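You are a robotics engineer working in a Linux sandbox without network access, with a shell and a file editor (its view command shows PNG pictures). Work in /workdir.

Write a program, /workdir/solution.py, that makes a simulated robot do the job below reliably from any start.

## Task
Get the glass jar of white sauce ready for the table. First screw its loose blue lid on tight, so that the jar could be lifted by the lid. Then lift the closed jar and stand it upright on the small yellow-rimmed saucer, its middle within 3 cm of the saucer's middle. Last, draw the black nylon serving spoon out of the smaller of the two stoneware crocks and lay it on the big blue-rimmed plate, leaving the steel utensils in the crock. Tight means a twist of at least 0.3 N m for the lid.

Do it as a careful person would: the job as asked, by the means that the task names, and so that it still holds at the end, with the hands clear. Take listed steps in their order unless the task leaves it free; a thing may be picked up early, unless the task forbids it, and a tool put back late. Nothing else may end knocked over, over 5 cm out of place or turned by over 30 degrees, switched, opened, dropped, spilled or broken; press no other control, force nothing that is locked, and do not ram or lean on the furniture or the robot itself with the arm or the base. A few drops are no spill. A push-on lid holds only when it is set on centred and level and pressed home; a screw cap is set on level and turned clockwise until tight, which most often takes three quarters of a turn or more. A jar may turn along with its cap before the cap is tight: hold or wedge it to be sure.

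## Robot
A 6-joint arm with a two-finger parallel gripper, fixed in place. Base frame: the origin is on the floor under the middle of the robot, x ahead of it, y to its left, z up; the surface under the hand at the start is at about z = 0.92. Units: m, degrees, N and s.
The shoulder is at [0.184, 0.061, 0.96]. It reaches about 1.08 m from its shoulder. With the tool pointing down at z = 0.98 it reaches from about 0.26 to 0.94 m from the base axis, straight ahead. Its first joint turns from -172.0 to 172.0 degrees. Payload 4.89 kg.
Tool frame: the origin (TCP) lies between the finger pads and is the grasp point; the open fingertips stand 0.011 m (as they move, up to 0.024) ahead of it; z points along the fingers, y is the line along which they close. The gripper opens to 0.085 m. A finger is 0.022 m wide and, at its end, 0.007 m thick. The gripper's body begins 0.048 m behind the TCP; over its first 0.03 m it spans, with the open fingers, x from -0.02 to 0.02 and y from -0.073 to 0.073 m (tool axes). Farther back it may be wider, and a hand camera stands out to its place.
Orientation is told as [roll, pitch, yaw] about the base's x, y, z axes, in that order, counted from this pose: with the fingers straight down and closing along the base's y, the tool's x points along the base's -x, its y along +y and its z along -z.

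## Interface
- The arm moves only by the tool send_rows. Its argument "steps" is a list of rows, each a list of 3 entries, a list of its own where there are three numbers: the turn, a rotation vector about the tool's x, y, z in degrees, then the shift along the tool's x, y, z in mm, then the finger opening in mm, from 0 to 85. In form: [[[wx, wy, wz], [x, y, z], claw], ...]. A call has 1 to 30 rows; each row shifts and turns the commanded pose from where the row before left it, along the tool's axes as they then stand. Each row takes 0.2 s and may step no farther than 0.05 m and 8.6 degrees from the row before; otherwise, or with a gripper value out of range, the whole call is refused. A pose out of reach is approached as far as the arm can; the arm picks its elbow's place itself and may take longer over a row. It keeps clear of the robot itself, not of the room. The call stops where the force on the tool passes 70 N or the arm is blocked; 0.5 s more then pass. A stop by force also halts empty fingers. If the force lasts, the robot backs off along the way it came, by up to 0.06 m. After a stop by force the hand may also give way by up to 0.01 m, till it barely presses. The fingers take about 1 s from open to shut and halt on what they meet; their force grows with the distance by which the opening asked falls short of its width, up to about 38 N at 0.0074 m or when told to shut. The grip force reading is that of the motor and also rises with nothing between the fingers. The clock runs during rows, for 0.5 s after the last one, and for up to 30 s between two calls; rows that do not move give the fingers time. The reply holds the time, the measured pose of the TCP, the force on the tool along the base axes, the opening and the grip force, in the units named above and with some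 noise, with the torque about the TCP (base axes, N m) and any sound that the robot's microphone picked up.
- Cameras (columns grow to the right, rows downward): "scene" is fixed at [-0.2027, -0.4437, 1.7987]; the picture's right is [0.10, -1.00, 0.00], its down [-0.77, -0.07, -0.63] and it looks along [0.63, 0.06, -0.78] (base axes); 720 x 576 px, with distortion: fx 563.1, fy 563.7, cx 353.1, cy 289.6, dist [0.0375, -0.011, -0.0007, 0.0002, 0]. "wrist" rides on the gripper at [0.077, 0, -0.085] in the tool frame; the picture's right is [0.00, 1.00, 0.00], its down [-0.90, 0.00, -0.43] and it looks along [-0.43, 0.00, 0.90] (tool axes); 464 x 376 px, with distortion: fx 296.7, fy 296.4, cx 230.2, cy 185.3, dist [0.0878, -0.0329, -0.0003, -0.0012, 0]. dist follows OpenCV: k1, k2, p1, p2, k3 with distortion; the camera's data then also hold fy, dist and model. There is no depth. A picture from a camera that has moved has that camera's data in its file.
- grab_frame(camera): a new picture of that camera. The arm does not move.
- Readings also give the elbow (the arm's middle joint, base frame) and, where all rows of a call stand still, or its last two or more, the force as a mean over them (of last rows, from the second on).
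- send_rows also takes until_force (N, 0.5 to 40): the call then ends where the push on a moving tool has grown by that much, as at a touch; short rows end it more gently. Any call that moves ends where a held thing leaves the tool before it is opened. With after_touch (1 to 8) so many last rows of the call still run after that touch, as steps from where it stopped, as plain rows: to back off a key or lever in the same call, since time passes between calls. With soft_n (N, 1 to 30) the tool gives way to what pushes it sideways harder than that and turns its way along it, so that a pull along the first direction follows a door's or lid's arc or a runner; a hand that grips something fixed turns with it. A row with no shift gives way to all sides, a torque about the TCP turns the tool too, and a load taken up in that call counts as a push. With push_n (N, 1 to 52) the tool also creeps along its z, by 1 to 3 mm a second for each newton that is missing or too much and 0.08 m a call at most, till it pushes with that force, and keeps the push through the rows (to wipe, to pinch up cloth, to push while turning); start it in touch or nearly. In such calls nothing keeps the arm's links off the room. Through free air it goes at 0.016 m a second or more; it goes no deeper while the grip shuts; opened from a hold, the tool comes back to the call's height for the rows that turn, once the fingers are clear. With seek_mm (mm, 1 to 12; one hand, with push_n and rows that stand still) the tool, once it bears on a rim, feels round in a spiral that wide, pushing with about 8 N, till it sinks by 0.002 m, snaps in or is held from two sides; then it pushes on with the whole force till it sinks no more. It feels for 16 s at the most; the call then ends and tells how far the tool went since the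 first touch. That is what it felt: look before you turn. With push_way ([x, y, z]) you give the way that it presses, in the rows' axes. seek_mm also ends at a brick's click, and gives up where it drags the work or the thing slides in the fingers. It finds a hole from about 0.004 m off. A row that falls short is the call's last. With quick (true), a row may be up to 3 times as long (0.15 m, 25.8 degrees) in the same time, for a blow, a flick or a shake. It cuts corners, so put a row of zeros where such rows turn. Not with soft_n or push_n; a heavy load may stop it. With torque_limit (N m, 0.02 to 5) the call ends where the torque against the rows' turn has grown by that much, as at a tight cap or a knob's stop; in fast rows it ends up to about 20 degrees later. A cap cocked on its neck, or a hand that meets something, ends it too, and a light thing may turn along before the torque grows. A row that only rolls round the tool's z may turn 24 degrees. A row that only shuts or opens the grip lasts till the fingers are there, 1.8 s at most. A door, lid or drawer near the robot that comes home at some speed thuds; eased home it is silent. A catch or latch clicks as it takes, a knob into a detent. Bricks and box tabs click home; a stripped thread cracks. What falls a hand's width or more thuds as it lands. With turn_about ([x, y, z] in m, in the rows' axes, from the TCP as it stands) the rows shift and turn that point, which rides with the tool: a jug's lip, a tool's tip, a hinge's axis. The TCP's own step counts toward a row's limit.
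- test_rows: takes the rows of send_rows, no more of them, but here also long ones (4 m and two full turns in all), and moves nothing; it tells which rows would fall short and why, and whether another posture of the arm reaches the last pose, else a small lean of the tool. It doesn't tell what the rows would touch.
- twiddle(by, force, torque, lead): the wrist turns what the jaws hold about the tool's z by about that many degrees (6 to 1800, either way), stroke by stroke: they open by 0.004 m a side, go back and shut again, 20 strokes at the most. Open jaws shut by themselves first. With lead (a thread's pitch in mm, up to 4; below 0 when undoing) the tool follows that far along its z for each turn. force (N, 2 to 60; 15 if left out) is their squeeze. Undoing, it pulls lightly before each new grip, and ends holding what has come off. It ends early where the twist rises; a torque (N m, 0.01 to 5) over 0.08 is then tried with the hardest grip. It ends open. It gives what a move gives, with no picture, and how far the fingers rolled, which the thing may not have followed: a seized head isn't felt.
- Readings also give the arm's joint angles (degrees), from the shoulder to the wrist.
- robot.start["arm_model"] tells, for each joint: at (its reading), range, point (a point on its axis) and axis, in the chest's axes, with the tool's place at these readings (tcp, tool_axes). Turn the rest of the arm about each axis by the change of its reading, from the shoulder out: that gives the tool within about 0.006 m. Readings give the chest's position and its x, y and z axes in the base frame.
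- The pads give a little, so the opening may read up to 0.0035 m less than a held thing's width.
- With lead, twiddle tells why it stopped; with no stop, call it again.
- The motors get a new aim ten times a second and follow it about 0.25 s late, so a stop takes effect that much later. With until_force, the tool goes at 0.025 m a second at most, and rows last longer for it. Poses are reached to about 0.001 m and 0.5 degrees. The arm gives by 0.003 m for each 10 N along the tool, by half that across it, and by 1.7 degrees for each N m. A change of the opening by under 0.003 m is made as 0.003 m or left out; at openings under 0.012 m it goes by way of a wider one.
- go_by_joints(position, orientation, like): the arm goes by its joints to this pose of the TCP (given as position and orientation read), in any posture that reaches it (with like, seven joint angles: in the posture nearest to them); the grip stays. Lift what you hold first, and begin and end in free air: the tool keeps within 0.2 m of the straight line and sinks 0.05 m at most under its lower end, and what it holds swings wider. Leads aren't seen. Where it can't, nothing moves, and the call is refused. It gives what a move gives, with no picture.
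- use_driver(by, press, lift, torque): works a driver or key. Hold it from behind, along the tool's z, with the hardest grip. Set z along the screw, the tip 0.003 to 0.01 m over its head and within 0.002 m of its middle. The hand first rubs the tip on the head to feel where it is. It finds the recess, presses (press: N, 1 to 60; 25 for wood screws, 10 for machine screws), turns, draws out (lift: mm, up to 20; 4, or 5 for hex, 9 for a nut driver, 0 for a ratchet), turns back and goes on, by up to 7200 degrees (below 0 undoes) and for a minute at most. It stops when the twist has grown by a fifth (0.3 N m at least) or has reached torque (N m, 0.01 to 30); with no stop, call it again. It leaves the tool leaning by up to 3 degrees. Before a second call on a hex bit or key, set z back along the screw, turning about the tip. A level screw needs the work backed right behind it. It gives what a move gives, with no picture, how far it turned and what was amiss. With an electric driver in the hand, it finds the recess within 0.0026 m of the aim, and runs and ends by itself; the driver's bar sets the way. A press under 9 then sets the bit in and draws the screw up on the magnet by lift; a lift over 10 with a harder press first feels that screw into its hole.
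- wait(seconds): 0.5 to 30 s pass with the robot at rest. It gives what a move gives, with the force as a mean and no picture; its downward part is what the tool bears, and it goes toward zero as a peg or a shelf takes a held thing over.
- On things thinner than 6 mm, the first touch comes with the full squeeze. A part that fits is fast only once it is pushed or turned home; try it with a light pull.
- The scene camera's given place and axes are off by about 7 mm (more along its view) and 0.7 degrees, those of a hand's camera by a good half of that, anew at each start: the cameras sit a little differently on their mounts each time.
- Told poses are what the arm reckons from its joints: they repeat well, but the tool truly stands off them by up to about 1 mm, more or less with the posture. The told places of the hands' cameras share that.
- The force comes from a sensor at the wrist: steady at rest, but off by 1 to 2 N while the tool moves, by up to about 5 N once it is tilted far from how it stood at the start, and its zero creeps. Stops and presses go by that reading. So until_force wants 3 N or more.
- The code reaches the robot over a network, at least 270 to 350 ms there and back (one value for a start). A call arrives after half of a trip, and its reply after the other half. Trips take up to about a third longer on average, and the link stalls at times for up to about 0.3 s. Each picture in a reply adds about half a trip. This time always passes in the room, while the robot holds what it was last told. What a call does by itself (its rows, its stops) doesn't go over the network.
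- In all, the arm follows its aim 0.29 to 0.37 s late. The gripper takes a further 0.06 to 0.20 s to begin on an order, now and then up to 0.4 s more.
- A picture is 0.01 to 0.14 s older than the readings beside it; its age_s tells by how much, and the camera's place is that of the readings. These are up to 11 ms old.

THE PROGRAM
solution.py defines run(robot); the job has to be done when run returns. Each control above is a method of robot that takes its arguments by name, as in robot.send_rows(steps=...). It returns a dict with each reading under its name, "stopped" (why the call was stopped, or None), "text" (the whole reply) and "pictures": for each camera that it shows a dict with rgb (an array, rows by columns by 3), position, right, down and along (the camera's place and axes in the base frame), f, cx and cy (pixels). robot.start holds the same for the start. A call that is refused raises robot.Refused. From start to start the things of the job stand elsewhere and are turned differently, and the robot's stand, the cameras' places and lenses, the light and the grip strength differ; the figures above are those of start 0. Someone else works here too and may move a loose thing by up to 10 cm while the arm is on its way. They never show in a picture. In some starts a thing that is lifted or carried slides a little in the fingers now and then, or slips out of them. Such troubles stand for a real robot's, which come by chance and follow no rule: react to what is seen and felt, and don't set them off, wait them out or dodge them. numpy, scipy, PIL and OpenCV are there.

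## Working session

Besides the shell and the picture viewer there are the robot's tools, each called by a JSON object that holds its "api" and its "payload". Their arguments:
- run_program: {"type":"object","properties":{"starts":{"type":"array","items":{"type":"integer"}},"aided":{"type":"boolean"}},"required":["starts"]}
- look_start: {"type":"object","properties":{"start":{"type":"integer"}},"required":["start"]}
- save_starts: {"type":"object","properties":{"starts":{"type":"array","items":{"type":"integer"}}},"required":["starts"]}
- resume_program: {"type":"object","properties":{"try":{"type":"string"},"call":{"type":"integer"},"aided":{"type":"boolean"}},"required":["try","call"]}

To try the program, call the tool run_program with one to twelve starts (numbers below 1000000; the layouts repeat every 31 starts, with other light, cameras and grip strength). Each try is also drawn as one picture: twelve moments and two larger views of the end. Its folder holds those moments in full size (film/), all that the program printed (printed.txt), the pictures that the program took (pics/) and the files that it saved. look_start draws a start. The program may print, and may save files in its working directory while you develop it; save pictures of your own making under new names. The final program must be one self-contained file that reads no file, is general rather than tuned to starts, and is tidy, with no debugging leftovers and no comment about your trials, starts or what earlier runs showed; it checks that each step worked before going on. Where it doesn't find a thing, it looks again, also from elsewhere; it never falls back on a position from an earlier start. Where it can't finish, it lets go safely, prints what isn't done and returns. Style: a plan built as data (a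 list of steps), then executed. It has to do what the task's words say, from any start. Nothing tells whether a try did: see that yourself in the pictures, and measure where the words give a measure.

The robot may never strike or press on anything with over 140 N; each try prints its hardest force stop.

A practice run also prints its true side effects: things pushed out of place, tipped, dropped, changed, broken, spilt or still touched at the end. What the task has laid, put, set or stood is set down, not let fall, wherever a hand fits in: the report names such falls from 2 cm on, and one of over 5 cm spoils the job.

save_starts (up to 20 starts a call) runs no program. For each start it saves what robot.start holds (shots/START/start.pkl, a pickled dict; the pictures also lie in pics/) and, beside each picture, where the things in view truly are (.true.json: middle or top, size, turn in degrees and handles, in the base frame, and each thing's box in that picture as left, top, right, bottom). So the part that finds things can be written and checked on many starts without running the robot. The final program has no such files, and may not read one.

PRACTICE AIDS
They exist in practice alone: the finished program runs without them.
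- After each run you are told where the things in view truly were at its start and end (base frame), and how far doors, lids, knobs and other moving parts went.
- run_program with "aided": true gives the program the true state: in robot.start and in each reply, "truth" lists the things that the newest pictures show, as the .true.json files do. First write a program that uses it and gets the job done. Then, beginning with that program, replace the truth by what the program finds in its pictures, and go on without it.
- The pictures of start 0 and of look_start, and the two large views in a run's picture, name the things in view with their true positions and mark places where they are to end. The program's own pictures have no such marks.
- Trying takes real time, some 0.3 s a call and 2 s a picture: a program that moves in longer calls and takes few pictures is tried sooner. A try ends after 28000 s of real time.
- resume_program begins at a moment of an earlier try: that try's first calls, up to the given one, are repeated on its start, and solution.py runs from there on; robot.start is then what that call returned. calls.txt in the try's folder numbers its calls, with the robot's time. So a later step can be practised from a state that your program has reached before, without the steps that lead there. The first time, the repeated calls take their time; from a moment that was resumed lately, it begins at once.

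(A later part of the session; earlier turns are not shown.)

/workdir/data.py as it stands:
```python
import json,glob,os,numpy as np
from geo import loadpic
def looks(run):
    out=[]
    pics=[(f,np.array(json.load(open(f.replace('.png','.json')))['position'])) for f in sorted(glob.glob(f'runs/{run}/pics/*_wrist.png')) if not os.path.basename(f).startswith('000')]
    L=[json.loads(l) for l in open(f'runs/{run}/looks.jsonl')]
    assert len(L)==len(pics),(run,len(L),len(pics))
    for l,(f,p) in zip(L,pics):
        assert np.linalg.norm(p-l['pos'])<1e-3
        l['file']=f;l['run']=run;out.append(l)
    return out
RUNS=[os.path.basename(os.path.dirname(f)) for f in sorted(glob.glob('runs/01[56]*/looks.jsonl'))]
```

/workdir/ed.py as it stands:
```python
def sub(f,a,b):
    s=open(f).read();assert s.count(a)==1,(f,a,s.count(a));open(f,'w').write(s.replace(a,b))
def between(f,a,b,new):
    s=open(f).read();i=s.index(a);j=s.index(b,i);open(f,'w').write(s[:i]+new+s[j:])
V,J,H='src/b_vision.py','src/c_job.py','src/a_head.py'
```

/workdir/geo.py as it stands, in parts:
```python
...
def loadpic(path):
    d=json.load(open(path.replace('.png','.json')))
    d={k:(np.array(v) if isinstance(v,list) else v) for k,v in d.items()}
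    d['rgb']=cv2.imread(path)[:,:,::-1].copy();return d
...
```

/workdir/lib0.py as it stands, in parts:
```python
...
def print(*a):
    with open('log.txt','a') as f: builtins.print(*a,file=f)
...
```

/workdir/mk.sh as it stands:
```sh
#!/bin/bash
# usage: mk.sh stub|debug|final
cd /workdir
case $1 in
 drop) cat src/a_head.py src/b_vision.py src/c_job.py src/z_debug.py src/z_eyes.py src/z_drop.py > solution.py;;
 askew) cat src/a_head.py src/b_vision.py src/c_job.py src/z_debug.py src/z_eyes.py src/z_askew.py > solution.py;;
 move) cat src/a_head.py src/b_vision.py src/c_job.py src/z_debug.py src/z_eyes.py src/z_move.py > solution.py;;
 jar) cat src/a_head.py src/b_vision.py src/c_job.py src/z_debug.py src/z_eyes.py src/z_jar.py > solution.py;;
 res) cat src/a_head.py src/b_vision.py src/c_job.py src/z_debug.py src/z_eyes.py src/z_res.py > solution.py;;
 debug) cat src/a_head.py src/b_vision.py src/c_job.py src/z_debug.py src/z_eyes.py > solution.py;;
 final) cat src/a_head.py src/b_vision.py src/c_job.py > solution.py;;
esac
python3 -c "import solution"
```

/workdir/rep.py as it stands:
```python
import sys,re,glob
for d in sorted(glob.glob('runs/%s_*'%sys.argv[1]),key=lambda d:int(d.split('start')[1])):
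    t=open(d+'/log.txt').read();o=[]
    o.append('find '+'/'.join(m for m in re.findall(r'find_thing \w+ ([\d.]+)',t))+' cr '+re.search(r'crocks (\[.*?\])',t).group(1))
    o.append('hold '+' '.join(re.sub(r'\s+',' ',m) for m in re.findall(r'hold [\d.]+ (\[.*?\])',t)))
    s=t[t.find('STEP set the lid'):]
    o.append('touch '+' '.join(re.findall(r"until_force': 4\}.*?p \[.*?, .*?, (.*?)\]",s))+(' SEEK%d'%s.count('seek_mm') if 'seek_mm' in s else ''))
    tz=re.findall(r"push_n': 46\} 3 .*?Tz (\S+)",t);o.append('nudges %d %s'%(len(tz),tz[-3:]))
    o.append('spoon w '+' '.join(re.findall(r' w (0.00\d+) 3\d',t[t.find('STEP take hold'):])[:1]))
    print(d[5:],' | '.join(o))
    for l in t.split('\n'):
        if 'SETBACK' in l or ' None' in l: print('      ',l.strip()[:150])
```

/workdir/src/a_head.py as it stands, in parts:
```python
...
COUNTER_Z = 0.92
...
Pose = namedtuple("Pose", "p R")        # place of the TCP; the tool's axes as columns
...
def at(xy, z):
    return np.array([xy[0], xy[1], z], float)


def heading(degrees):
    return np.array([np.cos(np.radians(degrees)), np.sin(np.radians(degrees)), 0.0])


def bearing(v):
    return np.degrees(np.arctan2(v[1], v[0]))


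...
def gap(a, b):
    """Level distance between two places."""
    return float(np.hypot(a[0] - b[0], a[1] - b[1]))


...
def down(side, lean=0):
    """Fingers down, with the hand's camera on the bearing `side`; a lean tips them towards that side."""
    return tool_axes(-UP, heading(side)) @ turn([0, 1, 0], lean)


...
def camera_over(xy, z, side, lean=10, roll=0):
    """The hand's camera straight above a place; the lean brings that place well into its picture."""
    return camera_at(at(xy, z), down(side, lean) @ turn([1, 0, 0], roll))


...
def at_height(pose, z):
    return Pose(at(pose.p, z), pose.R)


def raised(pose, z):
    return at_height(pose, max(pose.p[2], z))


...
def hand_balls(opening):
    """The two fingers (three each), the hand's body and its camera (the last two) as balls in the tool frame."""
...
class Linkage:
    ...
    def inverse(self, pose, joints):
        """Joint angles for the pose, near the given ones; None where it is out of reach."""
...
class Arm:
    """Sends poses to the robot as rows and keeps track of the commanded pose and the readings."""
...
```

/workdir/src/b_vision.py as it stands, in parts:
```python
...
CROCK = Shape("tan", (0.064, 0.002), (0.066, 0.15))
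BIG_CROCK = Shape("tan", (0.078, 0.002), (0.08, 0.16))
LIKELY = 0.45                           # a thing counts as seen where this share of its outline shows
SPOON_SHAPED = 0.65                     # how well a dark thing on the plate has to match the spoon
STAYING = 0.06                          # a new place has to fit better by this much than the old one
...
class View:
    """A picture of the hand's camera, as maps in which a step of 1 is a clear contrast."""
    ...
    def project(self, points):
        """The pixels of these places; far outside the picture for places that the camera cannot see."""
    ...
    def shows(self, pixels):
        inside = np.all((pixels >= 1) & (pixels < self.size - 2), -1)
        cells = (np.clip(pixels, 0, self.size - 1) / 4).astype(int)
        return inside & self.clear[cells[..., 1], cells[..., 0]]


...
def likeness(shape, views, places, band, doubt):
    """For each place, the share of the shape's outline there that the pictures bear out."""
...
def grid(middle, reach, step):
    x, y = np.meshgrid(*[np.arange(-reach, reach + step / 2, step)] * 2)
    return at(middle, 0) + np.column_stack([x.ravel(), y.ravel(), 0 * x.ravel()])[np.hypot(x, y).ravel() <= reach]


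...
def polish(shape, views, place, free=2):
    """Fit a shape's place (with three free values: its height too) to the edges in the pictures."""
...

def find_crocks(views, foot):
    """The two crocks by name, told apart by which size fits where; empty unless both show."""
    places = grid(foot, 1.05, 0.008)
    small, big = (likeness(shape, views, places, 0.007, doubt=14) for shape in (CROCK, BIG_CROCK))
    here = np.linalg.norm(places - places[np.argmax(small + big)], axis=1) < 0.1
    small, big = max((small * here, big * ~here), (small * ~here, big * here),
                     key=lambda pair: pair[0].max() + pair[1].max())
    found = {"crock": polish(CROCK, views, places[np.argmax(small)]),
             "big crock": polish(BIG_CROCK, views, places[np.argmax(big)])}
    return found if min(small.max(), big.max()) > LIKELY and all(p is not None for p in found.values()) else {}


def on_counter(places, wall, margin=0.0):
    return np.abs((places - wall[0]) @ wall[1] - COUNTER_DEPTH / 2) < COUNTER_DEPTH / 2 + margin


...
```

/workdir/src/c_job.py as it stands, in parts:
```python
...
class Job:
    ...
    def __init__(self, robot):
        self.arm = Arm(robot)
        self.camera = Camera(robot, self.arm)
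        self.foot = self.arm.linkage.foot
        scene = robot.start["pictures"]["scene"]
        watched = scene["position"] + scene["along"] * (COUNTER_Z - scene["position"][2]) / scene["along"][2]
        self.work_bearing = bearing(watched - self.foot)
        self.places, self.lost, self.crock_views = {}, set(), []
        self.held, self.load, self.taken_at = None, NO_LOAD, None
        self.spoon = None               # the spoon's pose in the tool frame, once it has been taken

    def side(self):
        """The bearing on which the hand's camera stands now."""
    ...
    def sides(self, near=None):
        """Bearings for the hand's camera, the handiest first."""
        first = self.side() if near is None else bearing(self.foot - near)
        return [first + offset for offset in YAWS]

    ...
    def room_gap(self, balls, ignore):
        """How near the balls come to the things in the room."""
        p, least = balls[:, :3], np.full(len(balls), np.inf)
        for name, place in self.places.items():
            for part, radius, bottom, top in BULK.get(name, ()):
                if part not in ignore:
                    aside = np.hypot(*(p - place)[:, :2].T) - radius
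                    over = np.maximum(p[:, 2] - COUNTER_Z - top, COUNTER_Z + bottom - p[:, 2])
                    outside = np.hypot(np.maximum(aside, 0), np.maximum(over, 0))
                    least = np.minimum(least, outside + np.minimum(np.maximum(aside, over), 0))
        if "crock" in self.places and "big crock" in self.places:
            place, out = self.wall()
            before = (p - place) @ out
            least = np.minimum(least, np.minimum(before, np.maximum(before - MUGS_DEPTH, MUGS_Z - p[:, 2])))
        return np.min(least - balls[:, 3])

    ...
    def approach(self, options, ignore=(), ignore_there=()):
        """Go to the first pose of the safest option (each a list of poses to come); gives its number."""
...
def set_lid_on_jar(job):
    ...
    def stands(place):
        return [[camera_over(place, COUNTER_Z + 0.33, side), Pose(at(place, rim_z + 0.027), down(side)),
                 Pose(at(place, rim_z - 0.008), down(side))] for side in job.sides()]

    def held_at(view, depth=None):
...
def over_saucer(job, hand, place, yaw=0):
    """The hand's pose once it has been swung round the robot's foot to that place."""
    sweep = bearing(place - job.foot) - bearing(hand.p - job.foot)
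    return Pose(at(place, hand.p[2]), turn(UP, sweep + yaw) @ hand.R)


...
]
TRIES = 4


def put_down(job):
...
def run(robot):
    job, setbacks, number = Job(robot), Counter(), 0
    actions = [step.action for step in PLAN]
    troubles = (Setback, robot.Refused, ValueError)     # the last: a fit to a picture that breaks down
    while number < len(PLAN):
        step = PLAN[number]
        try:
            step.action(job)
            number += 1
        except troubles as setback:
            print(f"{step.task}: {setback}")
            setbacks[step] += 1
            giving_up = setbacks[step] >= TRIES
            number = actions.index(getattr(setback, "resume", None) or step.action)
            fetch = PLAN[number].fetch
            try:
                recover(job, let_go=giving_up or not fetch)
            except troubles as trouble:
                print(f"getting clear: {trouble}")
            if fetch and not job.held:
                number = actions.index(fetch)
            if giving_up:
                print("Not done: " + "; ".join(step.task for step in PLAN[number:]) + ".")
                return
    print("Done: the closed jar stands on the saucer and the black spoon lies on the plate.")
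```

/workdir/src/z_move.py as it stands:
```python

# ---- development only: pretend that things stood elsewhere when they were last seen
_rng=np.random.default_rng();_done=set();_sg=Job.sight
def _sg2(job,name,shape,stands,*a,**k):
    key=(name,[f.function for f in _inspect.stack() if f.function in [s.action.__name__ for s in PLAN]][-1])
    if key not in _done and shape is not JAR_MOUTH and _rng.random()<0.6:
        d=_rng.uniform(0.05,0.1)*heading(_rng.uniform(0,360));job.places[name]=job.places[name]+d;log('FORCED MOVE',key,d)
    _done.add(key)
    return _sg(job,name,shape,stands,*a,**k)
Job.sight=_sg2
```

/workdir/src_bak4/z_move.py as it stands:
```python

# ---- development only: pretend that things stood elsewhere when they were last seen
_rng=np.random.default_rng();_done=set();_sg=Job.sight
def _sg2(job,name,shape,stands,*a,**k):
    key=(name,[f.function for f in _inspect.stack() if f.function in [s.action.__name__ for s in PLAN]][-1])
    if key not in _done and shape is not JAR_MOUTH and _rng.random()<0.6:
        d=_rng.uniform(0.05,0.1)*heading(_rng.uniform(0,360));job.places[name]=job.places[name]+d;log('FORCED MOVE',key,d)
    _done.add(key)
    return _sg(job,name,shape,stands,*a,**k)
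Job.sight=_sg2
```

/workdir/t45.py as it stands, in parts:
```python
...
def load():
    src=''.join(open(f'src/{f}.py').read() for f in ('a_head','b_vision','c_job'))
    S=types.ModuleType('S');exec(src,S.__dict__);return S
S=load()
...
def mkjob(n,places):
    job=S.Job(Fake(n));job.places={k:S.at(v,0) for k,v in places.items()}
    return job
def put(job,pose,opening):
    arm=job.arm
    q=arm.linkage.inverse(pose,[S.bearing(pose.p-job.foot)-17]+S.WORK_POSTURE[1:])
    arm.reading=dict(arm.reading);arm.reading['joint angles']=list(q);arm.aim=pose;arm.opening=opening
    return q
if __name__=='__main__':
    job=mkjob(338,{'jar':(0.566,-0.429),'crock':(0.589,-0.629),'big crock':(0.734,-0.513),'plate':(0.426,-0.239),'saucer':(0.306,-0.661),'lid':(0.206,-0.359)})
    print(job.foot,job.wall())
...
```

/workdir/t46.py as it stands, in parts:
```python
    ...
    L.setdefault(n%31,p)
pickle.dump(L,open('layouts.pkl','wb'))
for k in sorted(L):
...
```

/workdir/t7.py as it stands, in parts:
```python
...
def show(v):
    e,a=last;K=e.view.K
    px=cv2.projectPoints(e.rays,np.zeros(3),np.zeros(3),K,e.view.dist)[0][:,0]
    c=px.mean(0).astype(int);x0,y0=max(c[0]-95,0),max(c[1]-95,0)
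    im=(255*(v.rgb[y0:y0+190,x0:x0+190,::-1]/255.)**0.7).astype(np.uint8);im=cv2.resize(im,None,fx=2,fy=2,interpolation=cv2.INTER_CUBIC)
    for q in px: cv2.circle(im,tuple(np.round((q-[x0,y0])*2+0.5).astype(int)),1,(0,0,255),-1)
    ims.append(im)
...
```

```bash
cd /workdir && cp -r src src_bak5 && cat > /tmp/e1.py <<'EOF'
from ed import *
sub(J,'''        return [[camera_over(place, COUNTER_Z + 0.33, side), Pose(at(place, rim_z + 0.027), down(side)),
                 Pose(at(place, rim_z - 0.008), down(side))] for side in job.sides()]
''','''        return [[camera_over(place + short * heading(side), COUNTER_Z + 0.33, side, lean),
                 Pose(at(place, rim_z + 0.027), down(side)), Pose(at(place, rim_z - 0.008), down(side))]
                for short, lean in ((0, 10), (0.05, -10)) for side in job.sides()]
''')
sub(J,'''                    aside = np.hypot(*(p - place)[:, :2].T) - radius
''','''                    aside = np.hypot(*(p - place)[:, :2].T) - radius + self.leeway * (part == "utensils")
''')
sub(J,'''        self.spoon = None               # the spoon's pose in the tool frame, once it has been taken
''','''        self.spoon = None               # the spoon's pose in the tool frame, once it has been taken
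        self.leeway = 0.0               # how much of the room that the utensils may take up is counted as free
''')
EOF
PYTHONPATH=. python3 /tmp/e1.py && cat > t47.py <<'EOF'
import pickle,sys,time,numpy as np
from t45 import *
from multiprocessing import Pool
L=pickle.load(open('layouts.pkl','rb'))
def follow(arm,poses):
    q=arm.joints
    for p in poses: q=arm.linkage.inverse(p,q)
    arm.reading=dict(arm.reading);arm.reading['joint angles']=list(q);arm.aim=poses[-1]
S.Arm.follow=follow
C=S.COUNTER_Z
def case(a):
    k,d=a;P=dict(L[k]);P['jar']=np.add(P['jar'],d)
    for n,r in (('crock',.068),('big crock',.082),('plate',.125),('saucer',.07)):
        if S.gap(P['jar'],P[n])<r+0.038+0.01: return None
    job=mkjob(k,P);arm=job.arm;jar=job.places['jar']
    lid=job.places['lid'];out=[]
    put(job,S.Pose(S.at(lid,S.TRAVEL_Z),S.down(S.bearing(job.foot-lid))),0)
    def attempt(name,opts,**k):
        for lw in (0,0.02,0.04,0.06):
            job.leeway=lw
            try: n=job.approach(opts,**k);out.append(lw);return opts[n]
            except S.NoWay: pass
        out.append(1);return None
    job.held='lid';job.load=S.LID_LOAD;rim_z=C+S.LID_PERCHED_HEIGHT
    o=attempt('set',[[S.camera_over(jar+short*S.heading(side),C+0.33,side,lean),S.Pose(S.at(jar,rim_z+0.027),S.down(side)),S.Pose(S.at(jar,rim_z-0.008),S.down(side))] for short,lean in ((0,10),(0.05,-10)) for side in job.sides()],ignore=('jar',))
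    if o: follow(arm,[S.raised(o[-1],S.TRAVEL_Z)])
    job.held=None;job.load=S.NO_LOAD;arm.opening=85
    def above(): return attempt('above',[[S.camera_over(jar+short*S.heading(side),C+0.34,side,lean)] for short,lean in ((0,10),(0.12,-10),(0.22,-20)) for side in job.sides()])
    above()
    palm_z=C+S.CLOSED_JAR_HEIGHT-S.PALM;ab=C+S.LID_RESTING_HEIGHT+0.03
    plans=[[S.Pose(S.at(jar,palm_z),S.down(side-n*S.NUDGE)) for n in range(nn+1)] for nn in S.STROKES for side in job.sides(jar)]
    plans=[[S.at_height(p[0],ab)]+p+[S.raised(p[-1],S.TRAVEL_Z)] for p in plans]
    o=attempt('screw',plans,ignore=('jar','saucer'))
    nud=o and len(o)-3
    if o: follow(arm,o)
    above()
    grasp=S.at(jar,C+S.CLOSED_JAR_HEIGHT-0.004)
    lifts=[S.Pose(grasp+S.JAR_LIFT*S.UP,S.down(side,lean)) for lean in (0,-15,-30) for side in job.sides(grasp)]
    attempt('lift',[[S.at_height(S.Pose(grasp,l.R),ab),S.Pose(grasp,l.R),l,S.over_saucer(job,l,job.places['saucer'])] for l in lifts],ignore=('jar','saucer'))
    return k,round(S.gap(jar,P['crock']),2),round(S.gap(jar,P['big crock']),2),out,nud
if __name__=='__main__':
    cases=[(28,(0,0))]+[(k,r*S.heading(a)[:2]) for k in (0,5,13,16,28,11,27) for r in (0.05,0.1) for a in range(0,360,45)]
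    cases=[c for c in cases if min(S.gap(np.add(L[c[0]]['jar'],c[1]),L[c[0]][n]) for n in('crock','big crock'))<0.21]
    with Pool(2) as p:
        for r in p.imap(case,cases):
            if r: print(*r,flush=True)
EOF
time OMP_NUM_THREADS=1 python3 t47.py
```

```text
28 0.2 0.19 [0, 0, 0, 0, 0] 4
0 0.16 0.27 [0.02, 0, 0.02, 0, 0] 4
0 0.19 0.28 [0, 0, 0, 0, 0] 4
0 0.18 0.33 [0, 0, 0, 0, 0] 4
0 0.15 0.29 [0.04, 0, 0.04, 0, 0] 4
0 0.12 0.22 [0.06, 0, 0.06, 0, 0] 4
0 0.2 0.25 [0, 0, 0, 0, 0] 4
0 0.17 0.34 [0.02, 0, 0, 0, 0] 4
5 0.16 0.3 [0.02, 0, 0.02, 0, 0] 4
5 0.19 0.31 [0, 0, 0, 0, 0] 4
5 0.2 0.36 [0, 0, 0, 0, 0] 4
5 0.17 0.32 [0.02, 0, 0.02, 0, 0] 4
5 0.18 0.28 [0, 0, 0, 0, 0] 4
5 0.21 0.38 [0, 0, 0, 0, 0] 8
5 0.13 0.3 [1, 0, 1, 0, 0] None
13 0.19 0.33 [0, 0, 0, 0, 0] 4
13 0.2 0.36 [0, 0, 0, 0, 0] 4
13 0.14 0.28 [0.04, 0, 0.04, 0, 0] 4
13 0.2 0.31 [0, 0, 0, 0, 0] 4
13 0.16 0.33 [0.02, 0, 0.02, 0, 0] 4
16 0.16 0.27 [0.02, 0, 0.02, 0, 0] 4
16 0.19 0.29 [0, 0, 0, 0, 0] 4
16 0.18 0.33 [0, 0, 0, 0, 0] 4
16 0.15 0.29 [0.04, 0, 0.02, 0, 0] 4
16 0.12 0.22 [0.06, 0, 0.06, 0, 0] 4
16 0.2 0.26 [0, 0, 0, 0, 0] 4
16 0.18 0.34 [0, 0, 0, 0, 0] 4
28 0.2 0.15 [0.04, 0, 0.04, 0, 0] 4
28 0.24 0.18 [0, 0, 0, 0, 0] 4
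28 0.17 0.21 [0.02, 0, 0, 0, 0] 4
28 0.15 0.17 [0.04, 0, 0.02, 0, 0] 4
28 0.17 0.14 [0.04, 0, 0.04, 0, 0] 4
28 0.28 0.18 [0, 0, 0, 0, 0] 4
28 0.16 0.24 [0.02, 0, 0.02, 0, 0] 4
11 0.2 0.32 [0, 0, 0, 0, 0] 4
11 0.18 0.25 [0, 0, 0, 0, 0] 4
11 0.15 0.28 [0.04, 0, 0.02, 0, 0] 4
27 0.2 0.3 [0, 0, 0, 0, 0] 8
27 0.19 0.24 [0, 0, 0, 0, 0] 4
27 0.2 0.34 [0, 0, 0, 0, 0] 4
Still running in the background as job /tmp/bash_jobs.1000/8457df151b3b (pid 13293).
```

```bash
cd /workdir && kill -- -$(cat /tmp/bash_jobs.1000/8457df151b3b/pid) 2>/dev/null; cat > /tmp/e2.py <<'EOF'
from ed import *
sub(J,'''TRIES = 4
''','''TRIES = 4
LEEWAY = 0.02                           # where there is no way, each new try passes this much nearer to the utensils
''')
sub(J,'''            step.action(job)
            number += 1
''','''            step.action(job)
            number, job.leeway = number + 1, 0.0
''')
sub(J,'''            setbacks[step] += 1
''','''            setbacks[step] += 1
            job.leeway += LEEWAY * isinstance(setback, NoWay)
''')
EOF
PYTHONPATH=. python3 /tmp/e2.py && awk 'length>120' src/[abc]_*.py; ./mk.sh debug
```

```text
            if n in TRUE and np.linalg.norm(np.subtract(TRUE[n]['centre'],t['centre']))>0.003: log('     moved',n,TRUE[n]['centre'],t['centre'],t['yaw'],t['tilt'])
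        with open('looks.jsonl','a') as f: f.write(json.dumps(dict(pos=list(map(float,r['pictures']['wrist']['position'])),stack=[f.function for f in inspect.stack()[1:5]],truth=dict(TRUE),seen=list(seen),p=list(s.arm.pose.p),R=s.arm.pose.R.tolist(),width=s.arm.width,load=None if load is None else load.tolist()))+'\n')
```

{"api": "run_program", "payload": {"starts": [338,28,369,400], "aided": true}}

```text
start 338: the program ran to its end; ended at 473 s after 289 calls; force stops 0; side effects: none; picture: runs/048_start338/film.png
truly, at the start (base frame, m): jar of pasta sauce middle [0.566, -0.429, 0.999], turned -145.0 degrees; saucer middle [0.306, -0.661, 0.929], turned -93.0 degrees; serving spoon middle [0.579, -0.661, 1.077], turned -130.0 degrees; dinner plate middle [0.426, -0.239, 0.932], turned 120.0 degrees; lid middle [0.206, -0.359, 0.927], turned 135.0 degrees
truly, at the end (base frame, m): jar of pasta sauce middle [0.308, -0.662, 1.006], turned -167.0 degrees; saucer middle [0.306, -0.661, 0.929], turned -93.0 degrees; serving spoon middle [0.397, -0.226, 0.948], turned -28.0 degrees; dinner plate middle [0.426, -0.239, 0.932], turned 120.0 degrees; spatula middle [0.749, -0.484, 1.069], turned 29.0 degrees; slotted turner middle [0.705, -0.541, 1.091], turned -152.0 degrees; slotted turner middle [0.565, -0.611, 1.073], turned 116.0 degrees; big stoneware crock middle [0.734, -0.515, 1.023], turned 135.0 degrees; serving spoon middle [0.611, -0.619, 1.064], turned -1.0 degrees; small stoneware crock middle [0.588, -0.631, 1.016], turned 135.0 degrees; lid middle [0.308, -0.662, 1.082], turned 123.0 degrees
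truly, parts that move: sink-side top drawer slides from 0 (shut) to 420 (open) mm: 0 at the start, 0 to 0 on the way, 0 at the end
Done: the closed jar stands on the saucer and the black spoon lies on the plate.

start 28: the program ran to its end; ended at 536 s after 426 calls; force stops 0; side effects: none; picture: runs/048_start28/film.png
truly, at the start (base frame, m): jar of pasta sauce middle [0.566, -0.429, 0.999], turned -145.0 degrees; saucer middle [0.306, -0.661, 0.929], turned -93.0 degrees; serving spoon middle [0.579, -0.661, 1.077], turned -130.0 degrees; dinner plate middle [0.426, -0.239, 0.932], turned 120.0 degrees
truly, at the end (base frame, m): jar of pasta sauce middle [0.307, -0.662, 1.006], turned -168.0 degrees; saucer middle [0.306, -0.661, 0.929], turned -93.0 degrees; serving spoon middle [0.399, -0.225, 0.948], turned -28.0 degrees; dinner plate middle [0.426, -0.239, 0.932], turned 120.0 degrees; slotted turner middle [0.707, -0.545, 1.092], turned -151.0 degrees; big stoneware crock middle [0.734, -0.515, 1.023], turned 135.0 degrees; serving spoon middle [0.611, -0.617, 1.064], turned 1.0 degrees; small stoneware crock middle [0.588, -0.631, 1.016], turned 135.0 degrees; lid middle [0.307, -0.662, 1.082], turned 122.0 degrees
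truly, parts that move: sink-side top drawer slides from 0 (shut) to 420 (open) mm: 0 at the start, 0 to 0 on the way, 0 at the end
Done: the closed jar stands on the saucer and the black spoon lies on the plate.

start 369: the program ran to its end; ended at 698 s after 411 calls; force stops 0; side effects: none; picture: runs/048_start369/film.png
truly, at the start (base frame, m): jar of pasta sauce middle [0.566, -0.429, 0.999], turned -145.0 degrees; saucer middle [0.306, -0.661, 0.929], turned -93.0 degrees; serving spoon middle [0.579, -0.661, 1.077], turned -130.0 degrees; dinner plate middle [0.426, -0.239, 0.932], turned 120.0 degrees
truly, at the end (base frame, m): jar of pasta sauce middle [0.306, -0.662, 1.006], turned -168.0 degrees; saucer middle [0.306, -0.661, 0.929], turned -93.0 degrees; serving spoon middle [0.396, -0.223, 0.948], turned -27.0 degrees; dinner plate middle [0.426, -0.239, 0.932], turned 120.0 degrees; spatula middle [0.749, -0.484, 1.069], turned 29.0 degrees; slotted turner middle [0.565, -0.611, 1.073], turned 116.0 degrees; slotted turner middle [0.707, -0.545, 1.092], turned -151.0 degrees; big stoneware crock middle [0.734, -0.515, 1.023], turned 135.0 degrees; serving spoon middle [0.611, -0.618, 1.064], turned 1.0 degrees; small stoneware crock middle [0.588, -0.631, 1.016], turned 135.0 degrees; lid middle [0.306, -0.662, 1.082], turned 123.0 degrees
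truly, parts that move: sink-side top drawer slides from 0 (shut) to 420 (open) mm: 0 at the start, 0 to 0 on the way, 0 at the end
find the things: could not find the crocks
find the things: could not find the crocks
find the things: could not find the crocks
Done: the closed jar stands on the saucer and the black spoon lies on the plate.

start 400: the program ran to its end; ended at 533 s after 410 calls; force stops 0; side effects: none; picture: runs/048_start400/film.png
truly, at the start (base frame, m): jar of pasta sauce middle [0.566, -0.429, 0.999], turned -145.0 degrees; saucer middle [0.306, -0.661, 0.929], turned -93.0 degrees; serving spoon middle [0.579, -0.661, 1.077], turned -130.0 degrees; dinner plate middle [0.426, -0.239, 0.932], turned 120.0 degrees; lid middle [0.206, -0.359, 0.927], turned 135.0 degrees
truly, at the end (base frame, m): jar of pasta sauce middle [0.308, -0.661, 1.006], turned -168.0 degrees; saucer middle [0.306, -0.661, 0.929], turned -93.0 degrees; serving spoon middle [0.401, -0.227, 0.948], turned -28.0 degrees; dinner plate middle [0.426, -0.239, 0.932], turned 120.0 degrees; spatula middle [0.749, -0.484, 1.069], turned 29.0 degrees; slotted turner middle [0.564, -0.611, 1.073], turned 116.0 degrees; slotted turner middle [0.708, -0.547, 1.092], turned -149.0 degrees; big stoneware crock middle [0.734, -0.515, 1.023], turned 135.0 degrees; serving spoon middle [0.612, -0.62, 1.064], turned -1.0 degrees; small stoneware crock middle [0.588, -0.631, 1.016], turned 135.0 degrees
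Done: the closed jar stands on the saucer and the black spoon lies on the plate.
```

```bash
cd /workdir && for s in 338 28 369 400; do echo == $s; grep -E "crocks|find_thing" runs/048_start$s/log.txt; done; python3 rep.py 048; echo; grep -h "crocks \[" runs/0[2-4]*/log.txt | sed -E 's/.*crocks \[(.*)\] \{.*/\1/' | awk '{m=$1<$2?$1:$2; print m}' | sort -n | uniq -c | head -30; cat mont.py mlook.py
```

```text
== 338
      crocks [0.68 0.46] {'crock': [0.597, -0.63], 'big crock': [0.745, -0.512]}
      find_thing PLATE 0.74 [ 0.4326 -0.2367] err [6.6 2.3]
      find_thing SAUCER 0.85 [ 0.3128 -0.666 ] err [ 6.8 -5. ]
      find_thing JAR 0.83 [ 0.5746 -0.4261] err [8.6 2.9]
      find_thing LID 0.81 [ 0.2111 -0.3596] err [ 5.1 -0.6]
      crocks [0.73 0.48] {'crock': [0.589, -0.63], 'big crock': [0.734, -0.514]}
== 28
      crocks [0.69 0.42] {}
      crocks [0.69 0.44] {}
      crocks [0.71 0.46] {'crock': [0.587, -0.626], 'big crock': [0.732, -0.511]}
      find_thing PLATE 0.90 [ 0.4232 -0.2367] err [-2.8  2.3]
      find_thing SAUCER 0.82 [ 0.3071 -0.6579] err [1.1 3.1]
      find_thing JAR 0.88 [ 0.563  -0.4243] err [-3.   4.7]
      find_thing LID 0.86 [ 0.2053 -0.3579] err [-0.7  1.1]
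      crocks [0.74 0.49] {'crock': [0.588, -0.628], 'big crock': [0.733, -0.512]}
== 369
      crocks [0.6  0.45] {}
      crocks [0.6  0.43] {}
      crocks [0.64 0.43] {}
SETBACK Setback('could not find the crocks')
      crocks [0.61 0.44] {}
      crocks [0.61 0.43] {}
      crocks [0.65 0.44] {}
SETBACK Setback('could not find the crocks')
      crocks [0.59 0.44] {}
      crocks [0.59 0.43] {}
      crocks [0.64 0.44] {}
SETBACK Setback('could not find the crocks')
      crocks [0.6  0.45] {'crock': [0.587, -0.62], 'big crock': [0.734, -0.507]}
      find_thing PLATE 0.85 [ 0.4295 -0.2323] err [3.5 6.7]
      find_thing SAUCER 0.56 None 
      find_thing JAR 0.84 [ 0.5646 -0.4161] err [-1.4 12.9]
      find_thing LID 0.71 [ 0.2153 -0.3529] err [9.3 6.1]
      find_thing SAUCER 0.63 [ 0.3087 -0.6502] err [ 2.7 10.8]
      crocks [0.66 0.5 ] {'crock': [0.583, -0.626], 'big crock': [0.729, -0.511]}
== 400
      crocks [0.68 0.43] {}
      crocks [0.67 0.42] {}
      crocks [0.69 0.46] {'crock': [0.582, -0.624], 'big crock': [0.728, -0.51]}
      find_thing PLATE 0.91 [ 0.4212 -0.2345] err [-4.8  4.5]
      find_thing SAUCER 0.90 [ 0.306  -0.6536] err [-0.   7.4]
      find_thing JAR 0.88 [ 0.5594 -0.4227] err [-6.6  6.3]
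      find_thing LID 0.90 [ 0.2041 -0.3545] err [-1.9  4.5]
      crocks [0.7  0.49] {'crock': [0.588, -0.626], 'big crock': [0.733, -0.511]}
048_start28 find 0.90/0.82/0.88/0.86 cr [0.69 0.42] | hold [0.8 0.6 7.1] [0.8 0.5 7.2] [1. 0.5 7.2] | touch 1.0992 1.0919 | nudges 19 ['0.34', '0.54', '0.43'] | spoon w 0.004
048_start338 find 0.74/0.85/0.83/0.81 cr [0.68 0.46] | hold [1.3 0. 6.5] [1.1 0.3 6.9] [ 0.9 -0.1 6.9] | touch 1.0989 1.0914 | nudges 19 ['0.29', '0.55', '0.59'] | spoon w 0.0044
048_start369 find 0.85/0.56/0.84/0.71/0.63 cr [0.6  0.45] | hold [-0.5 -0.9 6.9] [-1. -1.2 6.6] [-1.1 -1.2 6.6] | touch 1.0986 1.0912 | nudges 19 ['0.34', '0.59', '0.65'] | spoon w 0.0043
       SETBACK Setback('could not find the crocks')
       SETBACK Setback('could not find the crocks')
       SETBACK Setback('could not find the crocks')
       find_thing SAUCER 0.56 None
048_start400 find 0.91/0.90/0.88/0.90 cr [0.68 0.43] | hold [ 0.6 -0.1 -1.9] [ 1.3 -0. -2.7] [ 1.8 0.1 -2.7] | touch 1.0972 1.0822 | nudges 19 ['0.34', '0.44', '0.63'] | spoon w 

      2 0.42
      5 0.43
      5 0.44
      3 0.45
      3 0.46
      1 0.47
      2 0.48
      3 0.49
      1 0.5
      4 0.53
      5 0.55
      5 0.56
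     11 0.57
      5 0.58
     14 0.59
     21 0.6
     18 0.61
     22 0.62
     33 0.63
     41 0.64
     26 0.65
     12 0.66
     23 0.67
      3 0.68
      2 0.69
      5 0.7
      1 0.71
import sys,cv2,numpy as np
def mont(ims,cols,out,scale=1.0):
    ims=[cv2.resize(i,None,fx=scale,fy=scale,interpolation=cv2.INTER_AREA if scale<1 else cv2.INTER_CUBIC) for i in ims]
    h=max(i.shape[0] for i in ims);w=max(i.shape[1] for i in ims)
    rows=(len(ims)+cols-1)//cols
    M=np.zeros((rows*h,cols*w,3),np.uint8)
    for k,i in enumerate(ims):
        r,c=divmod(k,cols);M[r*h:r*h+i.shape[0],c*w:c*w+i.shape[1]]=i
    cv2.imwrite(out,M)
import sys,cv2
from data import looks
from mont import mont
run,key=sys.argv[1],sys.argv[2];a=int(sys.argv[3]) if len(sys.argv)>3 else 0;n=int(sys.argv[4]) if len(sys.argv)>4 else 6
L=[l for l in looks(run) if any(k in l['stack'] for k in key.split(','))][a:a+n];ims=[]
for l in L:
    im=cv2.imread(l['file']);cv2.putText(im,l['file'].split('/')[-1][:3]+' '+l['stack'][1],(5,20),0,0.6,(0,0,255),2);ims.append(im)
mont(ims,3,'/tmp/m.png')
```

```bash
cd /workdir && python3 mlook.py 048_start369 survey 0 6
```

```text
(no output)
```

View /tmp/m.png

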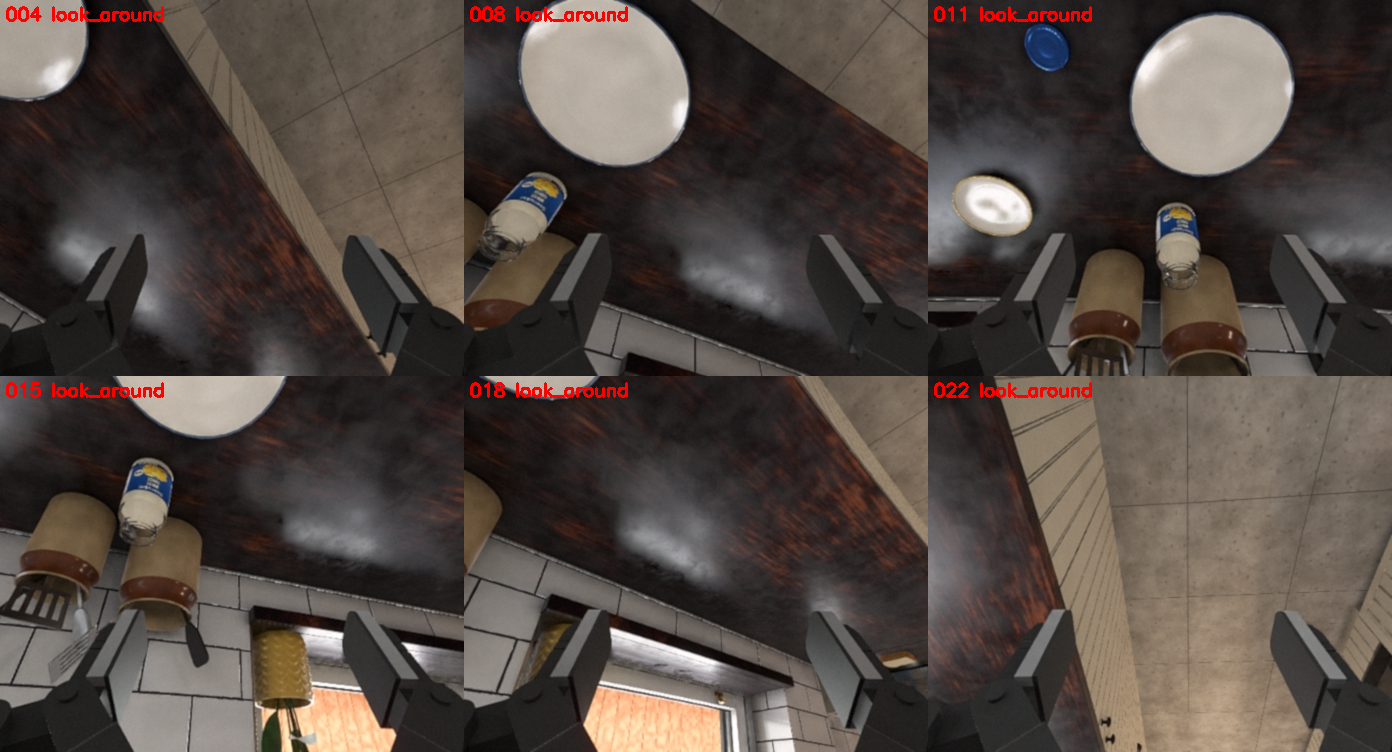

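```bash
cd /workdir && cat > t48.py <<'EOF'
import sys,glob,types,re,numpy as np,pickle
from t45 import S
from data import looks
from geo import loadpic
from multiprocessing import Pool
L=pickle.load(open('layouts.pkl','rb'))
def one(run):
    k=int(run.split('start')[1])%31
    if k not in L: return
    try: ls=[l for l in looks(run) if 'look_around' in l['stack']][:5]
    except Exception: return
    if len(ls)<5: return
    V=[S.View(loadpic(l['file']),types.SimpleNamespace(mount=np.zeros(6)),S.Pose(np.array(l['p']),np.array(l['R'])),S.hand_balls(l['width'])[:-2]) for l in ls]
    places=S.grid([0.06,0],1.05,0.008)
    small,big=(S.likeness(sh,V,places,0.007,doubt=14) for sh in (S.CROCK,S.BIG_CROCK))
    d=lambda n:np.linalg.norm(places[:,:2]-L[k][n],axis=1)
    far=(d('crock')>0.1)&(d('big crock')>0.1)
    f=np.maximum(small,big)*far
    return run,round(small[d('crock')<0.03].max(),2),round(big[d('big crock')<0.03].max(),2),round(f.max(),2),places[f.argmax()][:2].round(2),round(S.gap(L[k]['crock'],L[k]['big crock']),3)
runs=[d.split('/')[1] for d in sorted(glob.glob('runs/0[234]*/looks.jsonl'))][::-1]
seen={};R=[]
for r in runs:
    k=int(r.split('start')[1])
    if k not in seen: seen[k]=1;R.append(r)
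with Pool(2) as p: o=[x for x in p.map(one,R[:90]) if x]
o.sort(key=lambda x:-x[3])
for x in o[:12]: print(*x)
print(len(o),np.percentile([x[3] for x in o],[10,50,90]),np.percentile([x[5] for x in o],[0,50,100]))
o.sort(key=lambda x:min(x[1:3]))
for x in o[:10]: print(*x)
EOF
time OMP_NUM_THREADS=1 python3 t48.py
```

```text
036_start130 0.68 0.61 0.42 [ 0.19 -0.53] 0.185
036_start138 0.67 0.68 0.4 [ 0.05 -0.64] 0.186
027_start65 0.65 0.57 0.4 [ 0.13 -0.67] 0.186
048_start369 0.6 0.45 0.39 [ 0.31 -0.66] 0.186
048_start338 0.69 0.45 0.39 [ 0.31 -0.67] 0.186
044_start206 0.73 0.7 0.39 [ 0.33 -0.79] 0.186
027_start70 0.69 0.63 0.39 [ 0.04 -0.57] 0.185
026_start45 0.71 0.68 0.39 [ 0.05 -0.64] 0.186
048_start28 0.69 0.42 0.38 [ 0.38 -0.23] 0.186
035_start133 0.65 0.68 0.38 [ 0.09 -0.54] 0.186
044_start194 0.72 0.64 0.37 [ 0.04 -0.57] 0.185
037_start141 0.63 0.57 0.37 [ 0.25 -0.74] 0.186
87 [0.29 0.33 0.38] [0.183 0.186 0.187]
048_start28 0.69 0.42 0.38 [ 0.38 -0.23] 0.186
048_start400 0.67 0.43 0.33 [ 0.38 -0.22] 0.186
048_start369 0.6 0.45 0.39 [ 0.31 -0.66] 0.186
048_start338 0.69 0.45 0.39 [ 0.31 -0.67] 0.186
043_start183 0.69 0.48 0.36 [ 0.39 -0.21] 0.186
033_start80 0.56 0.54 0.34 [ 0.92 -0.53] 0.186
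034_start127 0.57 0.55 0.34 [ 0.68 -0.42] 0.186
044_start213 0.61 0.55 0.28 [ 0.19 -0.59] 0.185
028_start73 0.56 0.55 0.28 [ 0.75 -0.43] 0.186
026_start50 0.66 0.56 0.28 [ 0.67 -0.43] 0.187
real	1m23.339s
user	2m30.146s
sys	0m5.956s
```

```bash
cd /workdir && cat > /tmp/e3.py <<'EOF'
from ed import *
between(V,'def find_crocks','def on_counter','''def find_crocks(views, foot):
    """The two crocks, which stand side by side, told apart by which size fits where; empty unless both show."""
    places = grid(foot, 1.05, 0.008)
    small, big = (likeness(shape, views, places, 0.007, doubt=14) for shape in (CROCK, BIG_CROCK))
    away = np.linalg.norm(places - places[np.argmax(small + big)], axis=1)
    here, beside = away < 0.1, (away > 0.14) & (away < 0.25)
    small, big = max((small * here, big * beside), (small * beside, big * here),
                     key=lambda pair: pair[0].max() + pair[1].max())
    found = {"crock": polish(CROCK, views, places[np.argmax(small)]),
             "big crock": polish(BIG_CROCK, views, places[np.argmax(big)])}
    fainter, clearer = sorted([small.max(), big.max()])
    return found if clearer > LIKELY and fainter > HALF_HIDDEN and all(p is not None for p in found.values()) else {}


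''')
sub(V,'''SPOON_SHAPED =''','''HALF_HIDDEN = 0.35                      # this share will do for a crock next to the other; the jar may hide it
SPOON_SHAPED =''')
EOF
PYTHONPATH=. python3 /tmp/e3.py && awk 'length>120' src/a_head.py src/b_vision.py src/c_job.py; cat > t49.py <<'EOF'
import sys,glob,types,re,numpy as np,pickle
from t45 import S
from data import looks
from geo import loadpic
from multiprocessing import Pool
L=pickle.load(open('layouts.pkl','rb'))
def one(run):
    k=int(run.split('start')[1])%31
    if k not in L: return
    try: ls=[l for l in looks(run) if 'look_around' in l['stack']][:5]
    except Exception: return
    if len(ls)<5: return
    V=[S.View(loadpic(l['file']),types.SimpleNamespace(mount=np.zeros(6)),S.Pose(np.array(l['p']),np.array(l['R'])),S.hand_balls(l['width'])[:-2]) for l in ls]
    def err(f): return max(S.gap(f[n],L[k][n]) for n in f) if f else -1
    # all views, then only the views that show neither crock
    blind=[v for v in V if not v.shows(v.project(np.array([S.at(L[k][n],z) for n in ('crock','big crock') for z in (0.92,1.05)]))).any()]
    return run,round(err(S.find_crocks(V,np.array([0.06,0,0]))),3),len(blind),round(err(S.find_crocks(blind,np.array([0.06,0,0]))),3) if blind else -1
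runs=[d.split('/')[1] for d in sorted(glob.glob('runs/0[234]*/looks.jsonl'))][::-1]
seen={};R=[]
for r in runs:
    k=int(r.split('start')[1])
    if k not in seen: seen[k]=1;R.append(r)
with Pool(2) as p: o=[x for x in p.map(one,R) if x]
o.sort(key=lambda x:-x[1]);print(len(o),o[:4],o[-3:]);print([x for x in o if x[3]>0],sum(x[2]>0 for x in o))
EOF
time OMP_NUM_THREADS=1 python3 t49.py
```

```text
103 [('027_start32', 0.019, 1, -1), ('032_start93', 0.017, 1, -1), ('032_start31', 0.016, 2, -1), ('031_start72', 0.016, 1, -1)] [('021_start5', 0.001, 2, -1), ('021_start1', 0.0, 2, -1), ('021_start0', 0.0, 0, -1)]
[('044_start199', 0.014, 3, 0.015), ('031_start75', 0.012, 3, 0.014), ('036_start137', 0.009, 1, 0.007), ('032_start96', 0.008, 1, 0.012), ('036_start138', 0.006, 3, 0.193), ('034_start126', 0.006, 3, 0.008)] 82
real	1m54.198s
user	3m36.463s
sys	0m7.237s
```

```bash
cd /workdir && ./mk.sh final && cp solution.py final_v3.py && python3 -m pyflakes solution.py 2>&1 | head; wc -l solution.py
```

```text
python3.13: No module named pyflakes
1540 solution.py
```

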